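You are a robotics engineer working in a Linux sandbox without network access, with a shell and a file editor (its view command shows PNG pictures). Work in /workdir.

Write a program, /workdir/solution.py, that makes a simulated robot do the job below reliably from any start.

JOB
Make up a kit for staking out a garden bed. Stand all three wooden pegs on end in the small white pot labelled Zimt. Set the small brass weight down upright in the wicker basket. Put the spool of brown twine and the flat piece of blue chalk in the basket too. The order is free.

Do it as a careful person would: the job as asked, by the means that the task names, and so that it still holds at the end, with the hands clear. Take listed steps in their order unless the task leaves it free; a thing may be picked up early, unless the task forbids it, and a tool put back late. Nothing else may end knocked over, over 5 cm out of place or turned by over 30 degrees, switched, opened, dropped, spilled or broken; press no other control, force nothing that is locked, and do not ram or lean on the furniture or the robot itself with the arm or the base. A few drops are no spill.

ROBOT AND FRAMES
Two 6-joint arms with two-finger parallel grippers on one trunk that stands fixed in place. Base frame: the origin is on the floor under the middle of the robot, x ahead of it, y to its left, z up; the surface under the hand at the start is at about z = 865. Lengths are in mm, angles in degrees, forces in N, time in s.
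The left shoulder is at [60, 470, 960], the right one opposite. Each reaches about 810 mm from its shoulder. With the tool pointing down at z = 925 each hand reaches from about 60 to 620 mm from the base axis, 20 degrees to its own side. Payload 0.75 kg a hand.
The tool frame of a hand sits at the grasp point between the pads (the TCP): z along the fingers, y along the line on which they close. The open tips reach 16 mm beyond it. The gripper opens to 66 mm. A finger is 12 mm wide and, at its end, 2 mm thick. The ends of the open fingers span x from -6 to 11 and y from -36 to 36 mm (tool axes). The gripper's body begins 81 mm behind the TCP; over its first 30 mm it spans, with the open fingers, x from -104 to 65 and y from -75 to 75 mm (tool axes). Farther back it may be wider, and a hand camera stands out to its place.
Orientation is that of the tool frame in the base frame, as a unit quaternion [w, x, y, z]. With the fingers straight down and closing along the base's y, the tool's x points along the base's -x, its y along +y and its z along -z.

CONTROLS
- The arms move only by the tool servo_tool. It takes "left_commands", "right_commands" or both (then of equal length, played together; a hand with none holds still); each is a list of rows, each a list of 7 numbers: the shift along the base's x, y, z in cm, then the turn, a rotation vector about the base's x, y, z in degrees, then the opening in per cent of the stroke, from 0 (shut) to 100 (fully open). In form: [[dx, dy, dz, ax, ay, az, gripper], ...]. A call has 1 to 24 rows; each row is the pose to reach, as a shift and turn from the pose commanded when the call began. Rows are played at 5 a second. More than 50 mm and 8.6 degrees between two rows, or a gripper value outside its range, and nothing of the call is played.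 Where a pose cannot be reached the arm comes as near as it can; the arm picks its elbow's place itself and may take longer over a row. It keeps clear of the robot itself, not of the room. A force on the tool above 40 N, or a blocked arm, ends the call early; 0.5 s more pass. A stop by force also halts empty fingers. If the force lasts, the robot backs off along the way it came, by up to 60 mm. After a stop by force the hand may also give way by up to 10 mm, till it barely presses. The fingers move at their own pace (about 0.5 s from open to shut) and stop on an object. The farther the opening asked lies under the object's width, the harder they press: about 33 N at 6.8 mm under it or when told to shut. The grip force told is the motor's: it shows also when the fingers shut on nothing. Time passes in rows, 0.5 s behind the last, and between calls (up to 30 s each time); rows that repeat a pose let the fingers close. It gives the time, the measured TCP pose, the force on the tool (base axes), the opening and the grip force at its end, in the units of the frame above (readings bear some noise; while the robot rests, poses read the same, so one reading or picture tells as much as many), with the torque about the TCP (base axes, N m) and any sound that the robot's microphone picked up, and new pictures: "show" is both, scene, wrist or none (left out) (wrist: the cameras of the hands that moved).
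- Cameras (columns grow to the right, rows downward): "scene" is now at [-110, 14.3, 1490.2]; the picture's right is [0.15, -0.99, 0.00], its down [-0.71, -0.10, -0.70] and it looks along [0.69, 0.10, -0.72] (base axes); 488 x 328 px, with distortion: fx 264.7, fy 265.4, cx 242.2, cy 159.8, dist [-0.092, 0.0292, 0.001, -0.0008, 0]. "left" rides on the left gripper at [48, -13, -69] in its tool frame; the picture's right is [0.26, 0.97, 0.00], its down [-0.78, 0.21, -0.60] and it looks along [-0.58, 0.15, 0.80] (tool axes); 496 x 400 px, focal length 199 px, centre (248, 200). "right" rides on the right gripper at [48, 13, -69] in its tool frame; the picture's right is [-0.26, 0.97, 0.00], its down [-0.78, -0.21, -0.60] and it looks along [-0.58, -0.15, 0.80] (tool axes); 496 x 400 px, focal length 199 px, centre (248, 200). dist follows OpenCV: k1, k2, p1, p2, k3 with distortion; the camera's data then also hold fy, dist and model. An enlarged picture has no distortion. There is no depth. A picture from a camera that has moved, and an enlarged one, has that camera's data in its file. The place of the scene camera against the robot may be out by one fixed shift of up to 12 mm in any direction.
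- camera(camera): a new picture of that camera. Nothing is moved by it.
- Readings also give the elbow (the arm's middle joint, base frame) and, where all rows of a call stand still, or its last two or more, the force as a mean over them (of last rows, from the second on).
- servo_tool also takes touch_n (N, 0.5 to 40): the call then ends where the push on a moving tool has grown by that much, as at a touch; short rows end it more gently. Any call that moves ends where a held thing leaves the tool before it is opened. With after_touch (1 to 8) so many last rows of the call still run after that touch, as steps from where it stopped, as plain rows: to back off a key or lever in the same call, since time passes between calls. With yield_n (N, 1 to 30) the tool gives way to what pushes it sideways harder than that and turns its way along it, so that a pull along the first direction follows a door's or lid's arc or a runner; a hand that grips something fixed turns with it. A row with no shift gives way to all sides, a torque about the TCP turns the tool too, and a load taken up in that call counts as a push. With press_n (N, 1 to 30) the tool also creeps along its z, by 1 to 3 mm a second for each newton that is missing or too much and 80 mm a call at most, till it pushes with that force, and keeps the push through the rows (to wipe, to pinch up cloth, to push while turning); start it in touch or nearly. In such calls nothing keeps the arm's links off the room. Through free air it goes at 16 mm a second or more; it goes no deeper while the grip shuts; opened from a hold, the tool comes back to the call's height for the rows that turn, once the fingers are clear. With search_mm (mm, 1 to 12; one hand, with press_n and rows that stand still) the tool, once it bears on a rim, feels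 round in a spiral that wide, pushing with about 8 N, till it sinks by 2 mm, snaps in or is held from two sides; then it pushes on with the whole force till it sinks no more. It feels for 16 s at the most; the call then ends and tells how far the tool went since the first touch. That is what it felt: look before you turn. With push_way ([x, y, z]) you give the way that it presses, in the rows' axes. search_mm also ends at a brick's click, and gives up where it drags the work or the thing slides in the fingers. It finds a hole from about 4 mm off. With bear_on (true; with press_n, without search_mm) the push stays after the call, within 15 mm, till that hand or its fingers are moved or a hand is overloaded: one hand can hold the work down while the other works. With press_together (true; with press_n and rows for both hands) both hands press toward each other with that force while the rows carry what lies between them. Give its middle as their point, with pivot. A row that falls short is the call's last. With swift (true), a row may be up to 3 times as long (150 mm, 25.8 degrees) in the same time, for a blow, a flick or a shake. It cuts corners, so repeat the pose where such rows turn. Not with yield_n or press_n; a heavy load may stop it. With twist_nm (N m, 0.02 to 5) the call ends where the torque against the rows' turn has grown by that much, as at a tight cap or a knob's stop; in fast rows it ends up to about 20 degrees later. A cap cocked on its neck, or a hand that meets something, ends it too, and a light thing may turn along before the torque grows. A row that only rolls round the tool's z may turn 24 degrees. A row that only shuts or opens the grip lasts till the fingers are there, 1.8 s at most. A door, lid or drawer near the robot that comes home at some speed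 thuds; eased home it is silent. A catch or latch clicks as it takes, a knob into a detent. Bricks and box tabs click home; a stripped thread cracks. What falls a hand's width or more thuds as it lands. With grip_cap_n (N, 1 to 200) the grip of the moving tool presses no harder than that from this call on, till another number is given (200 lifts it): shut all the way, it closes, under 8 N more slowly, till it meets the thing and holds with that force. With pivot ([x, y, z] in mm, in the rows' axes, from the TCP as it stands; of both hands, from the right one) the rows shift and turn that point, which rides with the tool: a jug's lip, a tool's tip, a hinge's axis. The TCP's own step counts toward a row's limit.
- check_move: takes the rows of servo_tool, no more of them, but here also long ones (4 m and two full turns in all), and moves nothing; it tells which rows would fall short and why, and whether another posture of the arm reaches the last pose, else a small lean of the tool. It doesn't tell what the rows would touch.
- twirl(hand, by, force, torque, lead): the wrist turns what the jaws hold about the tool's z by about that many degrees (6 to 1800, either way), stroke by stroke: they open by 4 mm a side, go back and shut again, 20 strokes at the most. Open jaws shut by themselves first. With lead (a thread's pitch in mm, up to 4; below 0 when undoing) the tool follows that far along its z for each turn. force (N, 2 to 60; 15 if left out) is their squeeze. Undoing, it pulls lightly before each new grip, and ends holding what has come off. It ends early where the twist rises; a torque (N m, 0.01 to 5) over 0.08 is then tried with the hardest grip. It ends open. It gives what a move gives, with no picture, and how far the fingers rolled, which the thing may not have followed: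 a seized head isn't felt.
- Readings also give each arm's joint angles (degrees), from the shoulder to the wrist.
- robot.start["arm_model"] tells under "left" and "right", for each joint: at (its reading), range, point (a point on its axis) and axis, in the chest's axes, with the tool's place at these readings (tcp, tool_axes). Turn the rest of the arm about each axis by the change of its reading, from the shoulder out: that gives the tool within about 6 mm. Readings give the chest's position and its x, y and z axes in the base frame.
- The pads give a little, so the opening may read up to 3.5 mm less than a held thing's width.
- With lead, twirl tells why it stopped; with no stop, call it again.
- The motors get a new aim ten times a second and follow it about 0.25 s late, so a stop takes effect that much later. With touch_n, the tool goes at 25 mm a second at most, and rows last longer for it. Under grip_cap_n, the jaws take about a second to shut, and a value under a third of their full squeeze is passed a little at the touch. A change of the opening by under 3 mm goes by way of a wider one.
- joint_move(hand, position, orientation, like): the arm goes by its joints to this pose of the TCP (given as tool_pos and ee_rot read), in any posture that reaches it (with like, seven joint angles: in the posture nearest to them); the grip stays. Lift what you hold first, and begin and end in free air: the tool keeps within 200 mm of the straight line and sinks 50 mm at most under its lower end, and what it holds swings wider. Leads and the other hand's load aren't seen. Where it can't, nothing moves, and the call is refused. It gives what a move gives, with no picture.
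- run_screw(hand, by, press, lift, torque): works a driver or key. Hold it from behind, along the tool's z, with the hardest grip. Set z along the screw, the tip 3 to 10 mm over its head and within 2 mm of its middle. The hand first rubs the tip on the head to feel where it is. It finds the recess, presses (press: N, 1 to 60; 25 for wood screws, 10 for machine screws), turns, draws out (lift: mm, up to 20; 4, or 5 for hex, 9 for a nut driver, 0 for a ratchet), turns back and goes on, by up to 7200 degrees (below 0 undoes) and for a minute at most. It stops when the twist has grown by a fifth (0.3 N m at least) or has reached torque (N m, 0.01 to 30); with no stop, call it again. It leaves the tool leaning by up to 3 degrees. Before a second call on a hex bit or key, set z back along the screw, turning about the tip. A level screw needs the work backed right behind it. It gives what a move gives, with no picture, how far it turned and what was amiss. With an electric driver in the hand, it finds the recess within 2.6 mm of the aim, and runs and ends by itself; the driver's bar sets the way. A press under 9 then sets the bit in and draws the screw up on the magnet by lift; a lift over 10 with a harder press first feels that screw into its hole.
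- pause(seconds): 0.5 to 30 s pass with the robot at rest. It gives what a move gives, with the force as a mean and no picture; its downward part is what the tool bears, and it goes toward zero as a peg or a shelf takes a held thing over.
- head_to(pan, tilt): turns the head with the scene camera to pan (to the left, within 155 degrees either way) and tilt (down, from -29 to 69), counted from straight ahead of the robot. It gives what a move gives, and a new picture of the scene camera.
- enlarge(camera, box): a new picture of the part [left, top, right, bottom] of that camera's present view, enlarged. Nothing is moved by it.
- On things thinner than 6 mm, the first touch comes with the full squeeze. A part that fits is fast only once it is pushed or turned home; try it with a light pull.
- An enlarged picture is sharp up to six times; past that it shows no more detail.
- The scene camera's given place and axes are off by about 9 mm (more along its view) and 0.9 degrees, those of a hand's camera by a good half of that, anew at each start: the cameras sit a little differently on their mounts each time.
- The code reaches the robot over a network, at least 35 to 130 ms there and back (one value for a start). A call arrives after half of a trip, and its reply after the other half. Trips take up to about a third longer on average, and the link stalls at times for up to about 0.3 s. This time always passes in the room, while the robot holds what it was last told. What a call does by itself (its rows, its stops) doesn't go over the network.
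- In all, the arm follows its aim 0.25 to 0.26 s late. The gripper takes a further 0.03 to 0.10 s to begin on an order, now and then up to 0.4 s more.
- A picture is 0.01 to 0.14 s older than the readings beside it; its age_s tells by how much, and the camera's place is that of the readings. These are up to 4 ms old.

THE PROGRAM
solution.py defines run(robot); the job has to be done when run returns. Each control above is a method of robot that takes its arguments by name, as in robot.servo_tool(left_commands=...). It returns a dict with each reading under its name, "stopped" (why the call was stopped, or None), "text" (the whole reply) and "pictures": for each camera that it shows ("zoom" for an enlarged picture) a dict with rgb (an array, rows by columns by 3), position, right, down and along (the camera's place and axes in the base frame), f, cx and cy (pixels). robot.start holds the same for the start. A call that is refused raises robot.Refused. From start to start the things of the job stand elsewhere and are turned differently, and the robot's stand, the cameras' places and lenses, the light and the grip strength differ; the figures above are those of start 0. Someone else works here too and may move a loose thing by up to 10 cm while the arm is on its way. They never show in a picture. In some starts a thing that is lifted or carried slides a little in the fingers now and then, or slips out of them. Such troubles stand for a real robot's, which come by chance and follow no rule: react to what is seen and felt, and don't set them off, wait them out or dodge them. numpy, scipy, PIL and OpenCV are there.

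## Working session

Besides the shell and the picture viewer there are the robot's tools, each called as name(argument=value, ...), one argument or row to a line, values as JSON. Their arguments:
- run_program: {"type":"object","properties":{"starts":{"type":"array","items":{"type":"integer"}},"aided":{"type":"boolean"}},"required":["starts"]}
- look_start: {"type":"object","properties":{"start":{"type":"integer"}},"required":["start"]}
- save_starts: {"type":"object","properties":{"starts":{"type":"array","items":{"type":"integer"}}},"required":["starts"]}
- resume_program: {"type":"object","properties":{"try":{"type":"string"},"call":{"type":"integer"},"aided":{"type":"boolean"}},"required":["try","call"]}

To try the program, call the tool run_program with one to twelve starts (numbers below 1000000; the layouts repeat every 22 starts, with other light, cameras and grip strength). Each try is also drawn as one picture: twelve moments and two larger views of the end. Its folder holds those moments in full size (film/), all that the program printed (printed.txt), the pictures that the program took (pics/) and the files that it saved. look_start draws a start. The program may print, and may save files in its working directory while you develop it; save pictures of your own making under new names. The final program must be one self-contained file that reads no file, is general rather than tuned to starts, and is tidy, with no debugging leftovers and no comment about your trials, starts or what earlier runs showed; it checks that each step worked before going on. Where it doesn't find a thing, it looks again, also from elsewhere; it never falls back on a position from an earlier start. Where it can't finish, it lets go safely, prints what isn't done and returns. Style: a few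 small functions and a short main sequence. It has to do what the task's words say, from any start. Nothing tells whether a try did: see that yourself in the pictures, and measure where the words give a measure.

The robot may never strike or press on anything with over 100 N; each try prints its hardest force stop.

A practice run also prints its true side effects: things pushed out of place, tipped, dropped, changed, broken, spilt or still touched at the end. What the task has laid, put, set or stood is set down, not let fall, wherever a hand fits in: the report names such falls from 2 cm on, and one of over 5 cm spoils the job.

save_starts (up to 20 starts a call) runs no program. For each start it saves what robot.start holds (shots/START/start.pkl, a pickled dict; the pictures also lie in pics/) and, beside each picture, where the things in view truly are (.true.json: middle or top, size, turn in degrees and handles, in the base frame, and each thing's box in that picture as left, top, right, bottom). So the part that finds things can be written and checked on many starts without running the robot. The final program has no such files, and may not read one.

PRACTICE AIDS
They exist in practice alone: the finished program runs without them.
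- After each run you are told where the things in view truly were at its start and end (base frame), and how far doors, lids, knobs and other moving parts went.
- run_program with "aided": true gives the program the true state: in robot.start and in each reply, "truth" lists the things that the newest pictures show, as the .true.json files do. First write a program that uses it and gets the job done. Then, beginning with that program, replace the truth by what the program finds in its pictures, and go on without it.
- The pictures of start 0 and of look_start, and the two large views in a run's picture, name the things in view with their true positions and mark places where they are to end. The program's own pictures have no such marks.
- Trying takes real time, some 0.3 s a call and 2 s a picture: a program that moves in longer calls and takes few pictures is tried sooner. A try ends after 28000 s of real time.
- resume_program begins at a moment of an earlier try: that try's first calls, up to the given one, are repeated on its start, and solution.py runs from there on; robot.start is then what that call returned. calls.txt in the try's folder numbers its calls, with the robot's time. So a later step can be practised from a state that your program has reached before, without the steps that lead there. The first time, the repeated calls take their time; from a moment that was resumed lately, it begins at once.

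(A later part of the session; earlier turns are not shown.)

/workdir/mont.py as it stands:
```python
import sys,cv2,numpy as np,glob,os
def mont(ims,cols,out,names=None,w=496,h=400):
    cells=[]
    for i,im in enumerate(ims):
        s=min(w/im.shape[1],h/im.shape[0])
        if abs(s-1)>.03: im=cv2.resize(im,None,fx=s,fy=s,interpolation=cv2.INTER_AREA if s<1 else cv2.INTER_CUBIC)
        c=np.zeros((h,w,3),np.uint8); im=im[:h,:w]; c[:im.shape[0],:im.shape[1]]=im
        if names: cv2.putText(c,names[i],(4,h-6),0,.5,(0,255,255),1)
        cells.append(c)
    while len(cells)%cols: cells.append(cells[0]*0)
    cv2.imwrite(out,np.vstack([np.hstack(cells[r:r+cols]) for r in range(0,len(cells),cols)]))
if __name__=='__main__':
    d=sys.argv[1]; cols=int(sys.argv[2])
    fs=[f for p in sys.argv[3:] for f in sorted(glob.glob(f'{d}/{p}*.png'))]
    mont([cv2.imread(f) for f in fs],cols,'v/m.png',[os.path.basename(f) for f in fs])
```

```bash
cd /workdir && cat src/20_things.py
```

```text
# ---------------------------------------------------------------- things

def ring(z, rx, ry=None, count=12):
    angles = np.linspace(0, 2 * np.pi, count, endpoint=False)
    return np.c_[rx * np.cos(angles), (ry or rx) * np.sin(angles), np.full(count, z)]


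def lathed(*profile):
    return np.vstack([ring(*section) for section in profile])


def box(xs, ys, zs):
    return np.stack(np.meshgrid(xs, ys, zs), axis=-1).reshape(-1, 3).astype(float)


def rounded_square(z, half):
    points = ring(0, 1, count=48)
    return half * points / norm(points, 8, axis=1, keepdims=True) + z * UP


def cloud(parts, count=400):
    """Points spread through convex parts, most of them near the faces."""
    random = np.random.default_rng(0)
    return np.vstack([random.dirichlet(np.full(len(p), 1.2 / len(p)), count) @ p for p in parts])


@dataclass(frozen=True, eq=False)
class Kind:
    """What a thing looks like: its colours on and off the counter, and convex parts round its middle,
    with its own axis along z. Each rest is a way to lie still: the tilt of that axis and the height
    of the middle. It is pinched at one of the given places along the axis, upright at the first."""
    name: str
    colours: tuple
    parts: tuple
    rests: tuple
    pinches: tuple = (0,)


PEG = Kind("peg", ("wood", "shaded wood"), (lathed((-50, 6), (50, 6)),), ((90, 6),), (34, -34, 0))
WEIGHT = Kind("weight", ("brass", "brass on wicker"),
              (lathed((-19, 12), (3, 12), (7, 5)), lathed((9, 5), (14, 6), (19, 3))), ((0, 19), (90, 12)), (-10, -3))
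SPOOL = Kind("spool", ("wood", "wood on wicker"), (lathed((-17, 12.7), (17, 12.7)),), ((0, 17), (90, 13)), (-5,))
CHALK = Kind("chalk", ("blue", "blue on wicker"), (box((-3.5, 3.5), (-14.5, 14.5), (-21.5, 21.5)),), ((90, 3.5),))
POT = Kind("pot", (), (np.vstack([rounded_square(-35, 28), rounded_square(35, 28)]),), ((0, 35),))
BASKET = Kind("basket", ("wicker",), (lathed((-51, 97, 87, 40), (48, 138.5, 124, 40)),), ((0, 51),))

POT_FLOOR, BASKET_FLOOR = COUNTER + 4, COUNTER + 6
POT_WALL = np.vstack([rounded_square(z, half) for z in range(-35, 36, 7) for half in (24, 28)])
BASKET_WALL = lathed(*[(z, 118 + .42 * z + out, 106 + .37 * z + out, 100)
                       for z in range(-44, 53, 8) for out in (-6, 3)])


@dataclass(frozen=True, eq=False)
class Thing:
    kind: Kind
    pose: Pose

    @property
    def axis(self):
        return self.pose.R[:, 2]

    @property
    def upright(self):
        return abs(self.axis[2]) > .7

    @property
    def bottom(self):
        return np.vstack(self.parts())[:, 2].min()

    @property
    def on_counter(self):
        return self.bottom < COUNTER + 2

    @property
    def colour(self):
        return self.kind.colours[0 if self.on_counter else 1]

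    def parts(self, margin=0.0):
        return [self.pose(p * (1 + margin / abs(p).max(axis=0))) for p in self.kind.parts]

    def distance(self, other):
        """How far the farthest bit of this thing lies from the other."""
        return cKDTree(np.vstack(other.parts())).query(np.vstack(self.parts()))[0].max()


def coverage(view, thing):
    """The evidence for the thing's colour, summed over the pixels within its outline."""
    total = 0.0
    for part in thing.parts():
        corners = view.outline(part)
        edges = np.roll(corners, -1, axis=0) - corners
        line = corners[:, None] + np.linspace(.01, .99, 50)[:, None] * edges[:, None]
        total += sample(view.row_sums[thing.colour], line + [.5, 1]).mean(axis=1) @ edges[:, 1]
    return total


def agreement(views, thing):
    """From 0 to 1, how well the thing's colour fills its outline and ends there.
    Brass mirrors the wicker, so in the basket its gaps count less and what strays beyond it more."""
    gaps, strays, surround = (.4, 2, 14) if thing.colour == "brass on wicker" else (1, 1, 11)
    hit = miss = 0.0
    for view in views:
        own = view.evidence[thing.colour]
        inside, edge, near = (view.mask(thing.parts(margin)) for margin in (0, 2, surround))
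        stray = ((own > 0) | (thing.on_counter & (view.evidence["counter"] < 0))) & near & ~edge
        size = 1 + cv2.contourArea(view.outline(np.vstack(thing.parts())))
        hit += (own[inside] > 0).sum() / size
        miss += (gaps * (own[inside] < 0).sum() + strays * stray.sum()) / size
    return hit / max(hit + miss, .6)


def fit(views, thing, ways=np.eye(6)[[0, 1, 5]]):
    """The thing, moved by a mix of the given ways (shift and spin) to where it fits best."""
    sizes = [1 + cv2.contourArea(view.outline(thing.parts()[0])) for view in views]

    def moved(x):
        return replace(thing, pose=thing.pose.moved(*np.split(x @ ways, 2)))

    def cost(x):
        trial = moved(x)
        return 1e-4 * x @ x - sum(coverage(view, trial) / size for view, size in zip(views, sizes))

    x = np.zeros(len(ways))
    for spread in (4, 1.5):
        start = x + spread * np.eye(len(x) + 1, len(x), -1)
        x = minimize(cost, x, method="Nelder-Mead", options=dict(initial_simplex=start, xatol=.1, fatol=1e-3)).x
    return moved(x)


def peaks(maps, area, step, count):
    """The highest local peaks of a stack of score maps, as (place, index of the map)."""
    best = np.max(maps, axis=0)
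    rows, columns = np.nonzero((best == ndimage.maximum_filter(best, 9)) & (best > .02))
    order = np.argsort(-best[rows, columns])[:count]
    return [(area[0] + step * np.array([c, r]), np.argmax([m[r, c] for m in maps]))
            for r, c in zip(rows[order], columns[order])]


def candidates(kind, rest, views, area, floor):
    """Likely poses of a thing in one rest, from its footprint's match with the views."""
    step, z, colour = 2.0, floor + rest[1], kind.colours[floor > COUNTER]
    top = np.mean([v.from_above(v.evidence[colour].clip(0), area, z, step) for v in views], axis=0)
    turns = [turn("ZY", yaw, rest[0]) for yaw in range(0, 180, 10 if rest[0] else 30)]
    half, maps = int(norm(kind.parts[0], axis=1).max() / step) + 5, []
    for R in turns:
        kernel = np.zeros((2 * half + 1,) * 2, np.float32)
        for margin, weight in ((6, -1), (0, 1)):
            corners = Thing(kind, Pose(np.zeros(3), R)).parts(margin)[0][:, :2] / step + half
            cv2.fillConvexPoly(kernel, cv2.convexHull(np.int32(corners.round())), weight)
        maps.append(cv2.filter2D(top, -1, kernel / (kernel > 0).sum(), borderType=cv2.BORDER_CONSTANT))
    flips = (0, 180) if kind is WEIGHT and rest[0] else (0,)
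    return [Thing(kind, Pose(np.r_[place, z], turn("Z", flip) @ turns[i]))
            for place, i in peaks(maps, area, step, 8) for flip in flips]


def find(kind, views, area, floor=COUNTER, least=.6):
    """All things of that kind that the views show in the area, the best match first."""
    fitted = [fit(views, thing) for rest in kind.rests for thing in candidates(kind, rest, views, area, floor)]
    scores, found = [agreement(views, thing) + .04 * thing.upright for thing in fitted], []
    for score, thing in sorted(zip(scores, fitted), key=lambda pair: -pair[0]):
        if score > least and all(norm(thing.pose.p - other.pose.p) > (10 if kind is PEG else 25) for other in found):
            found.append(thing)
            note("found", kind.name, thing.pose.p, thing.axis, round(score, 2))
    return found


def first(things, kind):
    if not things:
        raise Failed(f"the {kind.name} is not seen")
    return things[0]


def find_basket(view, area):
    """The basket; being nearly round, it is given more play to turn than other things."""
    return fit([view], first(find(BASKET, [view], area), BASKET), np.diag([2, 2, 0, 0, 0, 12])[[0, 1, 5]])


def pot_contrast(view, places, yaw):
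    """How clearly a white square rim shows round each of these places."""
    squares = [rounded_square(34.5, half) @ turn("Z", -yaw) for half in (22.5, 26, 29.5)]
    inner, rim, outer = (sample(view.whiteness, view.pixels(places[:, None] + square)) for square in squares)
    return (np.tanh(4 * (rim - inner)) + np.tanh(4 * (rim - outer))).mean(axis=1) / 2


def find_pot(view, area):
    """The pot, known by its rim, in a list; that is empty where the view shows none in the area."""
    z, step = COUNTER + 35, 1.5
    top = view.from_above(view.whiteness, area, z + 34.5, step)
    top = np.tanh(4 * (top - cv2.GaussianBlur(top, (0, 0), 3)))
    yaws, maps = np.arange(0, 90, 6), []
    for yaw in yaws:
        corners = (rounded_square(0, 26) @ turn("Z", -yaw))[:, :2] / step + 25
        kernel = cv2.polylines(np.zeros((51, 51), np.float32), [np.int32(corners.round())], True, 1)
        maps.append(cv2.filter2D(top, -1, kernel / kernel.sum(), borderType=cv2.BORDER_CONSTANT))
    best, found = .3, []
    for place, i in peaks(maps, area, step, 8):
        places = np.r_[place, z] + box(np.arange(-2.5, 2.6, .5), np.arange(-2.5, 2.6, .5), [0])
        for yaw in yaws[i] + np.arange(-6, 6.1, 1.5):
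            contrast = pot_contrast(view, places, yaw)
            if contrast.max() > best:
                best, found = contrast.max(), [Thing(POT, Pose(places[contrast.argmax()], turn("Z", yaw)))]
    note("pot", found and found[0].pose.p, round(best, 2))
    return found


def find_held_peg(views, guess):
    """The pose of the peg that hangs in a hand, near a guess. A lean within the noise is left as guessed."""
    ways = np.diag([1, 1, 1, 1.2, 1.2, 0])[:5]
    trials = [replace(guess, pose=guess.pose.moved(shift)) for shift in (np.zeros(3), *ring(0, 12, count=4))]
    fitted = [fit(views, trial, ways) for trial in trials]
    peg = max(fitted, key=lambda trial: agreement(views, trial) - trial.distance(guess) / 300)
    note("held peg", peg.pose.p, peg.pose.p - guess.pose.p, rotvec(peg.pose.R @ guess.pose.R.T), [round(agreement([v], peg), 2) for v in views])
    if min(agreement([view], peg) for view in views) < .2:
        raise Failed("the peg is not seen in the hand")
    foot = -50 * np.sign(guess.axis[2]) * UP
    return peg.pose if peg.axis @ guess.axis < .998 else guess.pose.moved(peg.pose(foot) - guess.pose(foot))


def pegs_in(pot, top, side):
    """The pegs that stand in the pot, from a view into it and one of their upper ends."""
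    spots = box(np.linspace(-18, 18, 13), np.linspace(-18, 18, 13), [0])
    pairs = np.array(list(product(spots, spots)))
    feet, necks = pot.pose(pairs[:, 0] - 31 * UP), pot.pose(pairs[:, 1] + 35 * UP)
    axes = (necks - feet) / norm(necks - feet, axis=1, keepdims=True)
    points = (feet + np.linspace(100, 16, 15)[:, None, None] * axes)[:, None] + ring(0, 4.5, count=6)[:, None]
    lengths, pegs = norm(top.ground(top.pixels(feet + 100 * axes)) - feet, axis=1), []
    while len(pegs) < 3:
        known = [part for peg in pegs for part in peg.parts(2.5)]
        whole, ends = (sample(view.evidence["shaded wood"] * ~view.mask(known), view.pixels(part)).mean(axis=(0, 1))
                       for view, part in ((top, points), (side, points[:5])))
        scores = whole + ends / 2
        best = np.argmax(scores * (1 + lengths / 100) - norm(axes[:, :2], axis=1))
        note("in pot", scores[best], feet[best] + 51 * axes[best], 10 * axes[best])
        if scores[best] < .4:
            break
        pegs.append(Thing(PEG, Pose(feet[best] + 51 * axes[best], swing(UP, axes[best]))))
    return pegs
```

```bash
cd /workdir && cat src/30_arm.py src/40_plan.py
```

```text
# ---------------------------------------------------------------- arms

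LINK, WRIST = 303.0, 200.0
# Of the shoulder and the elbow: friction in N mm going down and up, and give in degrees per N mm.
SINKING, RISING, GIVE = np.array([-1800, -1900]), np.array([2600, 2200]), np.array([3.7e-4, 1.7e-4])
BODY_PARTS = [box((-35, 25), (-75, 75), (-115, -81)), box((-35, 35), (-45, 45), (-240, -62)),
              box((-104, -35), (-25, 25), (-135, -88)), box((35, 65), (-25, 25), (-100, -60))]


def finger_parts(opening):
    """Convex parts of both fingers in the tool frame."""
    sections = ((16, -2, 10, 0, 2), (-22, -20, 17, 4, 19), (-32, -25, 27, 5, 23), (-62, -28, 29, 5, 27))
    slices = [[box((x0, x1), side * (opening / 2 + np.array([y0, y1])), [z]) for z, x0, x1, y0, y1 in sections]
              for side in (-1, 1)]
    return [np.vstack(part) for finger in slices for part in (finger[:2], finger[1:])]


def excess(value, low, high):
    return max(low - value, value - high, 0)


class Hand:
    """One arm with its gripper and camera. error is the shift and spin from the read pose to the true one,
    way_out the pose from which it last went down, and origin the pose in which it took what it holds."""

    def __init__(self, robot, name, side):
        self.robot, self.name, self.reply = robot, name, robot.start
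        self.shoulder = np.array([60.0, 470 * side, 960])
        self.home = Pose(np.array([270.0, 300 * side, 1170]), pointing(0, 12))
        self.aside = Pose(np.array([300.0, 390 * side, 1110]), pointing(0))
        self.error, self.opening = np.zeros((2, 3)), STROKE
        self.mount = self.grey = self.way_out = self.origin = None

    def read(self, what):
        return np.array(self.reply[f"{self.name}_{what}"])

    @property
    def reading(self):
        return Pose(self.read("tool_pos"), Rotation.from_quat(np.roll(self.read("ee_rot"), -1)).as_matrix())

    @property
    def pose(self):
        return self.reading.moved(*self.error)

    @property
    def holding(self):
        return self.opening == 0 and self.read("grip_width") > 4

    def parts(self):
        return tuple(map(self.pose, finger_parts(self.read("grip_width")) + BODY_PARTS))

    def joints(self, pose):
        """The arm's heading, shoulder and elbow and the wrist's roll, bend and twist for a pose of the tool."""
        reach = pose([0, 0, -WRIST]) - self.shoulder
        rise, fold = np.degrees([np.arcsin(reach[2] / norm(reach)), np.arccos(min(norm(reach) / LINK / 2, 1))])
        x, y, z = pose.R.T @ turn("ZY", heading(reach), fold - rise)
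        wrist = np.arctan2(z[1], -z[2]), np.arctan2(norm(z[1:]), z[0]), np.arctan2(y[0], -x[0])
        return np.array([heading(reach), -rise - fold, 2 * fold, *np.degrees(wrist)])

    def tool_at(self, joints):
        upper, fore = turn("ZY", *joints[:2]), turn("ZY", joints[0], joints[1] + joints[2])
        R = fore @ turn("XYX", *joints[3:]) @ turn("Y", 90)
        return Pose(self.shoulder + LINK * (upper + fore)[:, 0] + WRIST * R[:, 2], R)

    def torques(self):
        """What the shoulder and the elbow feel: their friction and any push on the tool."""
        yaw, shoulder, elbow = self.joints(self.reading)[:3]
        upper, fore = turn("ZY", yaw, shoulder), turn("ZY", yaw, shoulder + elbow)
        return LINK * np.cross([(upper + fore)[:, 0], fore[:, 0]], self.read("contact_force")) @ fore[:, 1]

    def strain(self, pose):
        """0 for a comfortable pose, and about 25 at the limit of a joint."""
        reach, (roll, bend, twist) = pose([0, 0, -WRIST]) - self.shoulder, self.joints(pose)[3:]
        return sum(e ** 2 for e in (excess(norm(reach), 190, 530) / 11, excess(norm(reach[:2]), 140, 999) / 16,
                                    excess(roll, -135, 135) / 5, excess(twist, -135, 135) / 5,
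                                    excess(bend, 38, 103) / 4))

    def path(self, goal, stride, arch):
        """Joint angles from here to the goal; the wrist's joints turn evenly, so none meets its limit."""
        start, goal = self.reading, goal.moved(*-self.error)
        first, last = self.joints(start), self.joints(goal)
        steps = max((norm(goal.p - start.p) + 2 * arch) / stride, abs(last - first).sum() / 8)
        shares = np.linspace(0, 1, 2 + int(steps))
        return [self.joints(Pose(start.p + share * (goal.p - start.p) + arch * np.sin(np.pi * share) * UP,
                                 self.tool_at(first + share * (last - first)).R)) for share in shares]

    def command(self, joints, torques):
        """The pose to ask for so that the soft joints stay at these angles under these torques."""
        return self.tool_at(joints - np.r_[0, GIVE * torques + .4, 0, 0, 0])

    def commands(self, path):
        """The poses to ask for so that the joints, held back by friction, follow the path."""
        torques = self.torques()
        yield self.command(path[0], torques)
        for here, there in zip(path, path[1:]):
            step, before = (there - here)[1:3], torques
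            torques = np.select([step > .03, step < -.03], [before.clip(None, SINKING), before.clip(RISING)], before)
            if abs(torques - before).max() > 1000:
                yield self.command(here, torques)
            yield self.command(there, torques)

    def play(self, poses, openings=()):
        """Play the poses after the first as rows; the fingers go by way of the given openings."""
        held, openings = self.holding, iter(openings)
        for i in range(0, len(poses) - 1, 24):
            rows = [[*(pose.p - poses[i].p) / 10, *rotvec(pose.R @ poses[i].R.T),
                     100 * next(openings, self.opening) / STROKE] for pose in poses[i + 1:i + 25]]
            self.reply = self.robot.servo_tool(**{f"{self.name}_commands": np.array(rows).tolist()})
            if held and not self.holding:
                raise Failed(f"the {self.name} hand has lost what it held")
            if self.reply["stopped"]:
                raise Failed(f"the {self.name} arm was stopped: {self.reply['stopped']}")

    def move(self, goal, stride, arch=0):
        self.play(list(self.commands(self.path(goal, stride, arch))))

    def travel(self, goal, within=8):
        """Go to the goal through free air."""
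        self.reply = self.robot.pause(seconds=.5)
        for _ in range(3):
            if norm(self.pose.p - goal.p) > within or norm(rotvec(self.pose.R @ goal.R.T)) > within / 2:
                self.move(goal, 25 if self.holding else 35, min(32, norm(goal.p[:2] - self.pose.p[:2]) // 30 * 8))
        if norm(self.pose.p - goal.p) > 25:
            raise Failed(f"the {self.name} hand does not get there")

    def lower(self, goal, step=10):
        """Feel the way down to the goal. Tells how far above it something was in the way."""
        self.way_out = self.way_out or self.pose
        way = self.pose.p - goal.p
        height = way[2]
        while height > 1.5:
            before, drop = height, min(height, step)
            self.move(goal.moved(way * max(0, (height - drop) / way[2])), step / 2)
            height = self.pose.p[2] - goal.p[2]
            if before - height < drop / 3 or self.torques()[0] < 2.5 * SINKING[0]:
                break
        return height

    def rise(self):
        goal, self.way_out = self.way_out, None
        if goal:
            self.move(goal, 12)

    def grip(self, opening):
        """Take any push off the tool, then open or shut the fingers gently."""
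        start, end = np.clip([self.read("grip_width"), opening], 0, STROKE)
        steps = [self.opening] * 2 + list(np.linspace(start, end, 1 + int(abs(end - start) / 4))[1:])
        joints, self.opening = self.joints(self.reading), end
        self.play([self.command(joints, self.torques())] + [self.command(joints, 0)] * (len(steps) + 2), steps)

    def calibrate(self, sidestep):
        """Find the camera's place on the gripper, with the fingertips over bare counter. Gives the view from home."""
        self.travel(self.aside.moved([0, sidestep, 0]))
        window = enlarged(self.robot, self.name, self.picture(), (108, 10, 388, 236))
        self.mount = calibrate_mount(window, self.reading)
        self.travel(self.home)
        return replace(self.picture(), pose=self.pose @ self.mount)

    def picture(self):
        self.reply = self.robot.pause(seconds=.5)
        return View.of(self.robot.camera(camera=self.name)["pictures"][self.name])

    def look(self, marks, point=None, radius=None):
        """A wide picture, or a close-up of a point. Where it shows the counter, it gives the hand's true pose too."""
        view = replace(self.picture(), pose=self.pose @ self.mount, grey=self.grey)
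        close_ups = [close_up(self.robot, self.name, view, point, radius)] if radius else []
        with suppress(Failed):
            view = locate(marks, view, *close_ups)
            note("grain")
        true, self.grey = view.pose @ self.mount.inverse(), view.grey
        self.error = np.array([true.p - self.reading.p, rotvec(true.R @ self.reading.R.T)])
        note("look", self.name, true.p, *self.error)
        return replace([view, *close_ups][-1], pose=view.pose, grey=view.grey, blockers=self.parts()[:4])


# ---------------------------------------------------------------- planning

LIFT, RIM_OPENING = 125.0, 46.0
PINCH = np.array([4.0, 0, 11])


def above(tool, height):
    """The tool's pose on its way in: back along its lean from low places, straight up from the pot."""
    return tool.moved(height * (UP - tool.R[:, 2] * [.5, .5, 0] * (tool.p[2] < COUNTER + 65)))


def holds(thing, pitches):
    """Poses of the tool in the thing's frame that pinch it with the fingertips just off the ground,
    each with a cost for its lean."""
    flat = thing.kind is CHALK
    sides = (0,) if thing.upright else range(0, 360, 90 if flat else 180)
    pinches = thing.kind.pinches[:1] if thing.upright else thing.kind.pinches
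    for pinch, side, pitch, roll in product(pinches, sides, pitches, (0,) if flat else (0, -12, 12)):
        R = pointing(heading(thing.pose.R[:, 1]) - 90 + side, pitch, roll)
        tool = Pose(thing.pose([0, 0, pinch]) - R @ PINCH, R)
        tips = tool(box((-2, 10), (-12, 12), [16]))[:, 2].min()
        tool = tool.moved(max(0, thing.bottom + .5 - tips) * UP)
        yield thing.pose.inverse() @ tool, (pitch / 20) ** 2 + (roll / 4) ** 2 + side % 180 / 15


def width(kind, hold):
    """How wide a thing is between the fingers."""
    return round(np.ptp(np.vstack(kind.parts) @ hold.R[:, 1]))


@lru_cache
def bodies(kind, opening):
    """Search trees of the gripper and of the thing that it holds."""
    return cKDTree(cloud(finger_parts(opening) + BODY_PARTS, 1500)), cKDTree(cloud(kind.parts))


def gap(tree, pose, obstacles):
    return tree.query(pose.inverse()(obstacles), distance_upper_bound=20)[0].min(initial=20)


def cheapest(work, hand, kind, hold, options, limit=np.inf, spare=6):
    """Of these (cost, pose) of a held thing, the best once strain and lack of room are counted in.
    The fingers are taken as open by spare more than its width."""
    if not options:
        return limit, None
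    gripper, body = bodies(kind, width(kind, hold) + spare)
    best, obstacles = (limit, None), work.obstacles(options[0][1].p)
    strains = [hand.strain(pose @ hold) + hand.strain(above(pose @ hold, LIFT)) for _, pose in options]
    for strain, (cost, pose) in sorted(zip(strains, options), key=lambda pair: pair[0] + pair[1][0]):
        cost += strain if strain < 40 else np.inf
        for tool in (above(pose @ hold, height) for height in (0, LIFT / 3, LIFT * 2 / 3) if cost < best[0]):
            room, own_room = gap(gripper, tool, obstacles), gap(body, tool @ hold.inverse(), obstacles)
            room = min(room, tool(np.vstack(BODY_PARTS))[:, 2].min() - COUNTER - 6)
            cost += (20 / room) ** 2 + (12 / (own_room + 2)) ** 2 if room > 2.5 else np.inf
            cost += 5 * work.trespass(tool(gripper.data[::10]))
        best = min(best, (cost, pose), key=lambda option: option[0])
    return best


def far_first(targets, hold):
    """The targets that the fingers point down at, with a cost that keeps the middle and the near side
    free for later, and a level gripper from between the head and what it holds."""
    places, options = [target.p for target in targets], []
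    middle, spread = np.mean(places, axis=0), np.ptp(places, axis=0).max()
    for target in targets:
        out, along = target.p - middle, target.R @ hold.R[:, 2]
        hiding = excess(along[:2] @ middle[:2] / norm(middle[:2]), -1, .3) * (along[2] > -.7)
        if along[2] < -.15:
            crowding = np.interp(norm(out), [0, 19, 45], [35, 6, 3]) * (1 - .7 * np.tanh(out @ along / 15))
            options.append((crowding * (spread > 0) + 60 * hiding, target))
    return options


def swivelled(thing, hold):
    """Poses that the thing takes as fingers close on it from other sides, each with its cost."""
    pinch = (thing.pose @ hold)(PINCH)
    spins, rate = (range(0, 360, 15), 0) if thing.upright else ((0, -12, 12, -24, 24), 1 / 3)
    return [(rate * abs(spin), Pose(pinch, turn("Z", spin)) @ thing.pose.moved(-pinch)) for spin in spins]


def plan(work, hand, thing, targets):
    """The grasp that suits both the thing's place and one of its targets:
    its cost, and the tool's pose in the base frame and in the thing's."""
    erect = abs(targets[0].R[2, 2]) > .7 and not thing.upright
    options = []
    for hold, lean in holds(thing, (-40, -30, -20, 20, 30, 40) if erect else (-30, -15, 0, 15, 25, 40)):
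        cost, start = cheapest(work, hand, thing.kind, hold, swivelled(thing, hold), spare=12)
        options.append((lean + cost, hold, start))
    best, grasp, said = np.inf, (None, None), ()
    for cost, hold, start in sorted(options, key=lambda option: option[0]):
        if cost < best:
            place, target = cheapest(work, hand, thing.kind, hold, far_first(targets, hold), best - cost)
            if target:
                best, grasp = cost + place, (start @ hold, hold)
                said = (round(cost, 1), round(place, 1), hold.p, grasp[0].R[:, 2] * 10, round(rotvec(start.R @ thing.pose.R.T)[2]), hand.joints(grasp[0])[3:].round(), hand.joints(target @ hold)[3:].round())
    note("plan", *said)
    return best, *grasp


def route(work, hand, thing, targets):
    """The cost of bringing a thing to its targets, and where to take it first. Where no one grasp serves
    for a thing that has fallen over or into the basket, that is a stop on the open counter."""
    best, rests = (plan(work, hand, thing, targets)[0], targets), thing.kind.rests
    for detour, rest, spread in ((50, rests[0], 180), (80, rests[-1], 45), (110, rests[-1], 180)):
        if best[0] > detour + 20 and (not thing.on_counter or len(rests) > 1 and not thing.upright):
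            stops = counter_targets(work, hand, rest, spread)
            best = min(best, (detour + plan(work, hand, thing, stops)[0], stops), key=lambda option: option[0])
    return best


def choose(work, hand, kind, hold, targets):
    """The best of the targets for a thing that is held so."""
    cost, target = cheapest(work, hand, kind, hold, far_first(targets, hold))
    if target is None:
        raise Failed(f"there is no room for the {kind.name}")
    note("choose", cost, target.p, 10 * (target @ hold).R[:, 2], hand.joints(target @ hold)[3:].round())
    return target


def basket_targets(basket, kind):
    """Poses of a thing in its first rest on the basket's floor, turned any way round."""
    tilt, height = kind.rests[0]
    places = basket.pose(lathed((0, 46, 42), (0, 22, 20, 6)) + (BASKET_FLOOR + height - basket.pose.p[2]) * UP)
    return [Pose(place, turn("ZY", yaw, tilt)) for yaw in range(0, 360, 15) for place in places]


def counter_targets(work, hand, rest, spread):
    """Poses on the most open spot before a hand: nearly upright, or lying within spread of the way to its shoulder."""
    spots = box(work.back_row - np.arange(150, 230, 25), hand.home.p[1] * np.arange(.8, 1.3, .1), [COUNTER + rest[1]])
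    spot = max(spots, key=lambda spot: norm((work.obstacles(spot) - spot)[:, :2], axis=1).min(initial=200))
    return [Pose(spot, turn("ZY", heading(hand.shoulder - spot) + yaw, tilt))
            for yaw in range(-spread, spread + 1, 15) for tilt in ((90,) if rest[0] else (-14, 14))]


def pot_targets(pot):
    """Poses of a peg that stands in the pot, either end down, leaning a little away from the middle."""
    targets = []
    for out in box((-1, 0, 1), (-1, 0, 1), [0]) @ pot.pose.R.T:
        lean = from_rotvec(1.5 * np.cross(UP, out))
        middle = np.r_[pot.pose.p[:2], POT_FLOOR] + 10 * out + lean @ (51 * UP)
        targets += [Pose(middle, lean @ turn("ZY", yaw, flip)) for yaw in range(0, 360, 15) for flip in (0, 180)]
    return targets
```

```bash
cd /workdir && cat src/50_job.py
```

```text
# ---------------------------------------------------------------- the workplace

class Workplace:
    """The robot's hands and cameras, placed against the counter, and what stands where. packed lists the kinds
    that were last seen in the basket as they should be, spots tells where in the basket each kind was last,
    and reached lists the places where a hand has reached for something."""

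    def __init__(self, robot):
        self.robot, self.hands = robot, (Hand(robot, "left", 1), Hand(robot, "right", -1))
        self.scene = self.greys = self.marks = self.back_row = self.basket = self.pot = None
        self.sidesteps, self.clutter = cycle((0, 1, -1)), np.zeros((0, 3))
        self.contents = {BASKET: self.clutter, POT: self.clutter}
        self.spots = dict.fromkeys((SPOOL, CHALK, PEG, WEIGHT), np.zeros(3))
        self.packed, self.reached, self.pegs_stood, self.basket_shift = [], [], 0, np.zeros(3)

    def calibrate(self):
        """Place all cameras against the counter, and find the basket and the pot. Each call looks from elsewhere."""
        sidestep = next(self.sidesteps)
        hand_views = [hand.calibrate(45 * sidestep) for hand in self.hands]
        wide = View.of(self.robot.head_to(pan=4 * sidestep, tilt=52)["pictures"]["scene"])
        windows = [np.array([[u, v], [u + .48, v + .33]]) * wide.K[0, 0] + wide.K[:2, 2]
                   for v in (-.34, -.02) for u in (-.92, -.46, 0, .46)]
        whole = stitch([enlarged(self.robot, "scene", wide, window.ravel()) for window in windows])
        whole, self.greys = calibrate_scene(whole, hand_views)
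        whole = replace(whole, grey=np.mean(self.greys, axis=0))
        places, descriptors = grain(whole, WORKTOP)
        bare = sample(whole.evidence["counter"], whole.pixels(places)) > 0
        self.scene, self.marks = replace(wide, pose=whole.pose), (places[bare], descriptors[bare])
        self.back_row = np.percentile(places[bare, 0], 5) + 277
        note("back row", self.back_row)
        for hand, view in zip(self.hands, hand_views):
            hand.grey = locate(self.marks, view).grey
        self.basket, self.pot = find_basket(whole, WORKTOP), first(find_pot(whole, WORKTOP), POT)

    def scene_view(self, point, radius):
        share = np.clip(.5 + point[1] / 600, 0, 1)
        wide = replace(self.scene, grey=share * self.greys[0] + (1 - share) * self.greys[1],
                       blockers=self.hands[0].parts() + self.hands[1].parts())
        return close_up(self.robot, "scene", wide, point, radius)

    def blocked(self, view, floor=COUNTER):
        """The view, knowing that the basket and the pot with its pegs hide a part of the counter."""
        pot = self.pot.pose(np.vstack([rounded_square(-35, 30), rounded_square(75, 40)]))
        return replace(view, blockers=view.blockers + (pot, *self.basket.parts(3))) if floor == COUNTER else view

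    def fill(self, container, things):
        """Note what is in a container, so that it goes along when that is moved."""
        points = np.reshape([cloud(thing.parts()[:1]) for thing in things], (-1, 3))
        self.contents[container.kind] = points - container.pose.p
        return things

    def obstacles(self, place):
        """Points of all that stands near a place."""
        points = np.vstack([self.clutter, self.basket.pose(BASKET_WALL), self.pot.pose(POT_WALL),
                            self.basket.pose.p + self.contents[BASKET], self.pot.pose.p + self.contents[POT]])
        return points[norm((points - place)[:, :2], axis=1) < 280]

    def trespass(self, points):
        """How far points lie in the back row of kitchenware, where clear glass may stand unseen."""
        return np.minimum(points[:, 0] - self.back_row, COUNTER + 110 - points[:, 2]).clip(0).mean()


def clutter(views, area, things):
    """Points of all that stands on the counter, but for the first of the things."""
    heights = COUNTER + np.arange(6, 120, 8)
    grid = box(*(np.arange(low, high, 6) for low, high in area.T + [[0, 80], [0, 0]]), heights)
    seen = np.array([sample(view.evidence["counter"], view.pixels(grid)) for view in views])
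    filled = ((seen <= 0).all(axis=0) & (seen[0] < 0)).reshape(-1, len(heights))
    solid = grid[np.logical_and.accumulate(filled, axis=1).ravel()]
    known = [cloud(thing.parts()) for thing in things]
    apart = cKDTree(np.reshape(known, (-1, 3))[:, :2]).query(solid[:, :2])[0] > 22
    return np.vstack([solid[apart], *known[1:]])


def aim(hand, point, line):
    """Bring the hand's camera to see a point between the open fingers, as nearly along that line as it can."""
    sight, here = (PINCH - hand.mount.p) / norm(PINCH - hand.mount.p), hand.joints(hand.pose)
    turns = [pointing(*angles) for angles in product(range(0, 360, 20), range(-80, 81, 10), (-20, -10, 0, 10, 20))]
    poses = [Pose(point - R @ (norm(line) * sight + hand.mount.p), R)
             for R in turns if R @ sight @ line > .85 * norm(line)]
    hand.opening = STROKE
    hand.travel(min(poses, key=lambda pose: hand.strain(pose) + norm(hand.joints(pose) - here) / 60
                    - 200 * pose.R @ sight @ line / norm(line)), 12)


def see_basket(work):
    """Find the basket anew. Tells how far it has moved."""
    place = work.basket.pose.p
    work.basket = find_basket(work.scene_view(place, 210), around(place, 280))
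    return work.basket.pose.p - place


def things_in_basket(work, view):
    """At most one thing of each kind on the basket's floor; of several, the likeliest for where it was last."""
    middle, things = work.basket.pose.p, []
    for kind, spot in work.spots.items():
        found = [thing for thing in find(kind, [view], around(middle, 90), BASKET_FLOOR, .48)
                 if norm((thing.pose.p - middle) * LEVEL) < 82]
        if found:
            best = max(found, key=lambda thing: agreement([view], thing) - norm(thing.pose.p - middle - spot) / 150)
            view = replace(view, blockers=(*view.blockers, *best.parts(5)))
            work.spots[kind] = (best.pose.p - middle) * LEVEL
            things.append(best)
    return things


def is_packed(thing):
    return not thing.on_counter and (thing.upright or thing.kind is not WEIGHT)


def see_into_basket(work):
    """What lies in the basket, seen from straight over the weight so as to tell whether that stands."""
    hand = work.hands[1]
    work.hands[0].travel(work.hands[0].home)
    see_basket(work)
    for _ in range(2):
        spot = work.spots[WEIGHT]
        aim(hand, work.basket.pose.p, -spot - 215 * UP)
        things = things_in_basket(work, hand.look(work.marks, work.basket.pose.p, 100))
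        if norm(work.spots[WEIGHT] - spot) < 30:
            break
    hand.travel(hand.home)
    work.packed = [thing.kind for thing in things if is_packed(thing)]
    return work.fill(work.basket, things)


def see_into_pot(work):
    """The pegs that stand in the pot, the newest first."""
    hand, place = work.hands[0], work.pot.pose.p
    hand.travel(hand.home)
    place = (find_pot(work.scene_view(place, 160), around(place, 160)) or [work.pot])[0].pose.p
    side = work.scene_view(place + 30 * UP, 90)
    aim(hand, place, -225 * UP)
    top = hand.look(work.marks, place, 80)
    hand.travel(hand.home)
    work.pot = first(find_pot(top, around(place, 60)), POT)
    known = cKDTree(work.pot.pose.p + work.contents[POT])
    pegs = sorted(pegs_in(work.pot, top, side), key=lambda peg: -known.query(peg.parts()[0])[0].sum())
    return work.fill(work.pot, pegs)


def search_counter(work, kind, hand, spot=None):
    """The things of a kind on one hand's side of the counter, seen from its home or from over a spot.
    Those reached for in vain come last. What else stands there is noted too."""
    hand.travel(hand.home)
    see_basket(work)
    middle = np.r_[work.back_row - 120, hand.home.p[1] * .95, COUNTER]
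    area = middle[:2] + np.array([[-200, -330], [200, 330]])
    scene = work.scene_view(middle, 290)
    if spot is not None:
        aim(hand, spot, np.array([60, 0, -305]))
    views = [work.blocked(view) for view in (scene, hand.look(work.marks))]
    hand.travel(hand.home)
    things = sorted(find(kind, views, area), key=lambda thing: sum(norm(thing.pose.p - p) < 12 for p in work.reached))
    work.clutter = clutter(views, area, things)
    if things and spot is None and agreement(views[1:], things[0]) < .5:
        return search_counter(work, kind, hand, things[0].pose.p)
    return things


def search(work, kind):
    """Things of that kind: on their usual side, else in the basket, else anywhere on the counter."""
    hands = work.hands[::1 if kind is PEG else -1]
    things = search_counter(work, kind, hands[0])
    if not things:
        inside = see_into_basket(work)
        things = [thing for thing in inside if thing.kind is kind]
        work.fill(work.basket, [thing for thing in inside if thing.kind is not kind])
    for hand in hands:
        things = things or search_counter(work, kind, hand, work.basket.pose.p + [80, hand.home.p[1] * .6, -45])
    return things


# ---------------------------------------------------------------- taking things

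def straddle_rim(work, hand):
    """Bring the open fingers round the near side of the basket's rim."""
    see_basket(work)
    rim = min(work.basket.pose(ring(36, 127, 113, 72)), key=lambda point: norm(point - hand.shoulder))
    R = pointing(heading(work.basket.pose.p - rim), 22) @ turn("Z", 90)
    grasp, hand.opening = Pose(rim - R @ PINCH, R), RIM_OPENING
    hand.travel(above(grasp, 80))
    hand.look(work.marks)
    if norm(see_basket(work)) > 12 or hand.lower(grasp, 20) > 8:
        raise Failed("the fingers do not get round the basket's rim")


def slide_basket(work, shift):
    """Take the basket by its rim and draw it along the counter."""
    hand = work.hands[1]
    withdraw(work)
    straddle_rim(work, hand)
    try:
        hand.grip(0)
        if not hand.holding:
            raise Failed("the basket is not gripped")
        hand.move(hand.pose.moved(shift), 4)
    finally:
        hand.grip(RIM_OPENING)
        hand.way_out = above(hand.pose, 80)
        withdraw(work)
        work.basket_shift += see_basket(work)
    note("slid", shift, work.basket_shift)


def make_room(work, hand, thing, targets):
    """Slide the basket aside if its rim keeps the hand from the thing."""
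    basket = work.basket
    way = (basket.pose.p - thing.pose.p) * LEVEL
    if thing.on_counter and norm(way) < 180 and norm(work.basket_shift) < 20:
        way[0] = min(way[0], max(0, work.back_row - 135 - basket.pose.p[0]) * abs(way[1]) / 42)
        shift = 42 * way / norm(way)
        work.basket = replace(basket, pose=basket.pose.moved(shift))
        eased = route(work, hand, thing, targets())[0]
        work.basket = basket
        if route(work, hand, thing, targets())[0] > eased + 30:
            slide_basket(work, shift)


def restore_basket(work):
    if norm(work.basket_shift) > 20:
        slide_basket(work, -work.basket_shift)


def follow(grasp, thing, seen):
    """The grasp, carried along from where the thing was thought to be to where it is seen."""
    spin = 0 if thing.upright else (heading(seen.axis) - heading(thing.axis) + 90) % 180 - 90
    return Pose(seen.pose.p, turn("Z", spin)) @ grasp.moved(-thing.pose.p)


def approach(work, hand, thing, targets):
    """Bring the open hand close over the thing, looking on the way. Gives the grasp and the hold."""
    kind, floor, hand.opening = thing.kind, round(thing.bottom), STROKE
    for _ in range(4):
        _, grasp, hold = plan(work, hand, thing, targets)
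        if grasp is None:
            raise Failed(f"there is no way to take the {kind.name}")
        hand.travel(above(grasp, LIFT))
        views = [work.blocked(hand.look(work.marks), floor)]
        if kind is PEG and thing.upright:
            return grasp, hold
        found = find(kind, views, around(thing.pose.p, 100), floor, .4)
        before, thing = thing, min(found, key=thing.distance, default=None)
        if thing is None or thing.distance(before) > 35:
            break
        if thing.distance(before) < 9:
            hand.lower(above(follow(grasp, before, thing), 40), 90)
            views = [work.blocked(hand.look(work.marks), floor)]
            seen = fit(views, thing)
            note("near", seen.pose.p, seen.distance(thing), agreement(views, seen))
            if seen.distance(thing) < 7 and agreement(views, seen) > .35:
                return follow(grasp, before, seen), hold
            hand.rise()
    raise Failed(f"the {kind.name} is not where it was seen")


def pick_up(work, hand, thing, targets):
    """Take the thing so that it can go to one of the targets, and lift it. Gives the tool's pose in its frame."""
    grasp, hold = approach(work, hand, thing, targets)
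    hand.opening = width(thing.kind, hold) + 16
    short = hand.lower(grasp)
    note("at grasp", short, hand.pose.p - grasp.p, rotvec(hand.pose.R @ grasp.R.T))
    if short > 5:
        raise Failed(f"the fingers do not get round the {thing.kind.name}")
    hand.grip(0)
    if abs(hand.read("grip_width") + 1 - width(thing.kind, hold)) > 5:
        let_go(hand)
        raise Failed(f"the {thing.kind.name} is not gripped well")
    hand.origin = grasp
    hand.rise()
    return hold


def set_down(hand, goal):
    """Lower what the hand holds, gently at the last. Tells whether the way down was free."""
    free = hand.lower(above(goal, 10)) < 6
    if free:
        hand.lower(above(goal, -3), 4)
    note("set down", hand.pose.p - goal.p, rotvec(hand.pose.R @ goal.R.T), hand.torques())
    return free


def let_go(hand):
    hand.grip(hand.read("grip_width") + 12)
    hand.origin = None
    hand.rise()


def back_out(work, hand, blocked):
    """Lift the hand again, and keep clear of the place where its load did not get down."""
    points = cloud(blocked.parts())
    work.clutter = np.vstack([work.clutter, points[points[:, 2] < COUNTER + 45]])
    hand.rise()


def lay_on_counter(work, hand, goal):
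    hand.travel(above(goal, LIFT))
    hand.look(work.marks)
    set_down(hand, goal)
    let_go(hand)


def fetch(work, thing, targets):
    """Get a thing into a hand so that it can go to its targets. Gives the hand and the hold."""
    kind = thing.kind
    for _ in range(4):
        hand = work.hands[0 if kind is PEG or thing.pose.p[1] > work.basket.pose.p[1] + 90 else 1]
        work.reached.append(thing.pose.p)
        make_room(work, hand, thing, targets)
        _, stops = route(work, hand, thing, ends := targets())
        hold = pick_up(work, hand, thing, stops)
        if stops is ends:
            return hand, hold
        lay_on_counter(work, hand, choose(work, hand, kind, hold, stops) @ hold)
        thing = first(search(work, kind), kind)
    raise Failed(f"the {kind.name} does not come to lie handily")


def withdraw(work):
    """Lay what a hand still holds back where it was, and bring both hands home."""
    for hand in work.hands[::-1]:
        hand.rise()
        if hand.holding and hand.origin:
            lay_on_counter(work, hand, hand.origin)
        hand.opening = STROKE
        hand.travel(hand.home)


# ---------------------------------------------------------------- the job

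def refine_hold(work, views, hold):
    """The tool's pose in the frame of the held peg, by views in which the standing pegs are left out."""
    tool, standing = work.hands[0].pose, work.pot.pose.p + work.contents[POT]
    if len(standing):
        views = [replace(view, blockers=(*view.blockers, standing)) for view in views]
    return find_held_peg(views, Thing(PEG, tool @ hold.inverse())).inverse() @ tool


def see_held_peg(work, hold):
    """Find the pot and the peg that hangs over it. Gives the tool's pose in the peg's frame.
    The other hand looks on, and the head, or the holding hand where that hides the peg from the head."""
    (hand, watcher), place = work.hands, work.pot.pose.p
    aim(watcher, place + 90 * UP, np.array([60, 215, -185]))
    views = [watcher.look(work.marks, place + 85 * UP, 130), work.scene_view(place + 85 * UP, 150)]
    work.pot = first(find_pot(views[0], around(place, 150)) or find_pot(views[1], around(place, 150)), POT)
    try:
        return refine_hold(work, views, hold)
    except Failed:
        return refine_hold(work, [views[0], hand.look(work.marks)], hold)


def lower_into_pot(work, hold, target):
    """Lower the peg in stages, with looks between them. Gives the hold as last seen, and whether the peg got down."""
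    (hand, watcher), place = work.hands, work.pot.pose.p
    hand.travel(above(target @ hold, 145))
    hold = see_held_peg(work, hold)
    hand.travel(above(target @ hold, 125), 4)
    for heights in ((110, 84), (70,)):
        hold = see_held_peg(work, hold)
        if norm(work.pot.pose.p - place) > 7 or any(hand.lower(above(target @ hold, z)) > 5 for z in heights):
            return hold, False
    return hold, set_down(hand, target @ hold) and find_pot(watcher.look(work.marks, place, 90), around(place, 48))


def stand_in_pot(work, peg):
    """Take the peg by one end, turn it upright and stand it on the pot's floor."""
    hand, hold = fetch(work, peg, lambda: pot_targets(work.pot))
    for _ in range(4):
        target = choose(work, hand, PEG, hold, pot_targets(work.pot))
        hold, down = lower_into_pot(work, hold, target)
        if down:
            work.pegs_stood += 1
            return let_go(hand)
        back_out(work, hand, Thing(PEG, target))
    raise Failed("the peg does not get down into the pot")


def stand_pegs(work):
    """Stand pegs in the pot till three are in it. One that has fallen in is lifted and set down anew."""
    for _ in range(6):
        inside, stood = see_into_pot(work), work.pegs_stood
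        if work.hands[0].origin and len(inside) > stood:
            pegs = inside[:1]
            work.fill(work.pot, inside[1:])
        else:
            pegs = search(work, PEG) if min(len(inside), stood) < 3 else []
        if not pegs and max(len(inside), stood) >= 3:
            return restore_basket(work)
        stand_in_pot(work, first(pegs, PEG))
        withdraw(work)
    raise Failed("the pegs do not stay in the pot")


def put_in_basket(work, thing):
    """Carry the thing over the basket and set it down on the floor of that."""
    kind = thing.kind
    hand, hold = fetch(work, thing, lambda: basket_targets(work.basket, kind))
    for _ in range(4):
        target = choose(work, hand, kind, hold, basket_targets(work.basket, kind))
        hand.travel(above(target @ hold, LIFT))
        hand.look(work.marks)
        if norm(see_basket(work)) < 12:
            if set_down(hand, target @ hold):
                work.spots[kind] = (target.p - work.basket.pose.p) * LEVEL
                return let_go(hand)
            back_out(work, hand, Thing(kind, target))
    raise Failed(f"the {kind.name} does not get down into the basket")


def pack(work, kind):
    """Put a thing in the basket, unless it is seen to be there as it should."""
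    if kind not in work.packed:
        thing = first(search(work, kind), kind)
        if not is_packed(thing):
            put_in_basket(work, thing)
            see_into_basket(work)
    if kind not in work.packed:
        raise Failed(f"the {kind.name} is not in the basket as it should be")
    restore_basket(work)


def attempt(work, step):
    """Do a step, beginning it again after each mishap. Tells whether it got done."""
    for _ in range(6):
        try:
            withdraw(work)
            step(work)
            return True
        except (Failed, work.robot.Refused) as trouble:
            print(f"Trouble: {trouble}"[:100])
            note("FAILED", trouble)
    return False


def run(robot):
    work = Workplace(robot)
    steps = {"stand the pegs in the pot": stand_pegs,
             "set the weight upright in the basket": partial(pack, kind=WEIGHT),
             "put the spool in the basket": partial(pack, kind=SPOOL),
             "put the chalk in the basket": partial(pack, kind=CHALK)}
    undone = list(steps)
    if attempt(work, Workplace.calibrate):
        for _ in range(2):  # The second round checks that all still holds, and mends what does not.
            undone = [name for name, step in steps.items() if not attempt(work, step)]
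    attempt(work, withdraw)
    print("Not done: " + "; ".join(undone) if undone else "The kit is made up.")
```

```bash
cd /workdir && cat t63.py lib.py ed.py; ls runs/023_start176; cat runs/023_start176/printed.txt; ls runs/023_start176/pics | wc -l; tail -5 runs/023_start176/calls.txt
```

```text
from lib import *
import lib,json,os,sys
lib.ECHO=False
def pic(f):
    j=json.load(open(f[:-3]+'json')); j['rgb']=cv2.imread(f)[...,::-1].copy(); return View.of(j)
def calib(r):
    fs=sorted(glob.glob(f'runs/{r}/pics/*.png')); i=[k for k,f in enumerate(fs) if 'scene' in f][1]
    whole=stitch([pic(f) for f in fs[i+1:i+9]])
    hv=[pic([f for f in fs[:i] if n in f][-1]) for n in ('left','right')]
    whole,greys=calibrate_scene(whole,hv); whole=replace(whole,grey=np.mean(greys,0))
    p,d=grain(whole,WORKTOP); b=sample(whole.evidence['counter'],whole.pixels(p))>0
    return whole,(p[b],d[b])
if __name__=='__main__':
  for r,ns in (('020_start172',(53,58,64,69,74,77)),('016_start128',None)):
    whole,marks=calib(r)
    for n in ns or [int(os.path.basename(f)[:3]) for f in sorted(glob.glob(f'runs/{r}/pics/*left.png'))][2:24]:
        v=pic(f'runs/{r}/pics/{n:03d}_left.png')
        try: m=len(match_grain(marks,[v])[0]); w=locate(marks,v)
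        except Failed as e: print(n,v.pose.p,e); continue
        fs=find(PEG,[w],np.array([[280,80],[520,400.]]),COUNTER,.4)
        print(n,m,v.pose.p.round(),w.pose.p-v.pose.p,rotvec(w.pose.R@v.pose.R.T),*[(t.pose.p[:2].round().tolist(),round(agreement([w],t),2)) for t in fs[:2]])
import pickle,glob,time
exec(''.join(open(f).read() for f in sorted(glob.glob('/workdir/src/[0-9]*.py'))))
exec(open('/workdir/src/dev.py').read());ECHO=True
from mont import mont
np.set_printoptions(precision=1,suppress=True,linewidth=200)
def surveys():
    for s,(vs,tr,mt) in pickle.load(open('survey.pkl','rb')).items():
        yield s,[View(a,Pose(p,R),K,g) for a,p,R,K,g in vs],tr,[Pose(*m) for m in mt]
class Run:
    def __init__(s,name):
        s.d='/workdir/runs/'+name; s.L=pickle.load(open(s.d+'/log.pkl','rb')); s.V=pickle.load(open(s.d+'/views.pkl','rb'))
    def view(s,i):
        p,R,K,g,b=s.V[i]; return View(np.asarray(list(s.L[i][2]['pictures'].values())[0]['rgb']),Pose(p,R),K,g,b)
    def truth(s,i,word=''):
        return [t for t in s.L[i][2].get('truth',[]) if word in t['name']]
def draw(v,things=(),ev=None):
    im=np.ascontiguousarray(v.rgb[...,::-1])
    if ev is not None:
        e=v.evidence[ev] if isinstance(ev,str) else ev; im=np.uint8(im*.5+np.dstack([e==0,e.clip(0),0*e])*120)
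    for t in things:
        for p in t.parts(): cv2.polylines(im,[np.int32(v.outline(p).round())],True,(0,0,255),1)
    return im
def sub(f,a,b):
    f='/workdir/src/'+f; s=open(f).read(); assert s.count(a)==1,(f,a,s.count(a)); open(f,'w').write(s.replace(a,b))
calls.txt
film
film.png
pics
printed.txt
solution.py
Trouble: the right hand has lost what it held
The kit is made up.
238
474 741.3 s pause
475 742.2 s servo_tool
476 743.3 s pause
477 744.3 s pause
478 745.4 s pause
```

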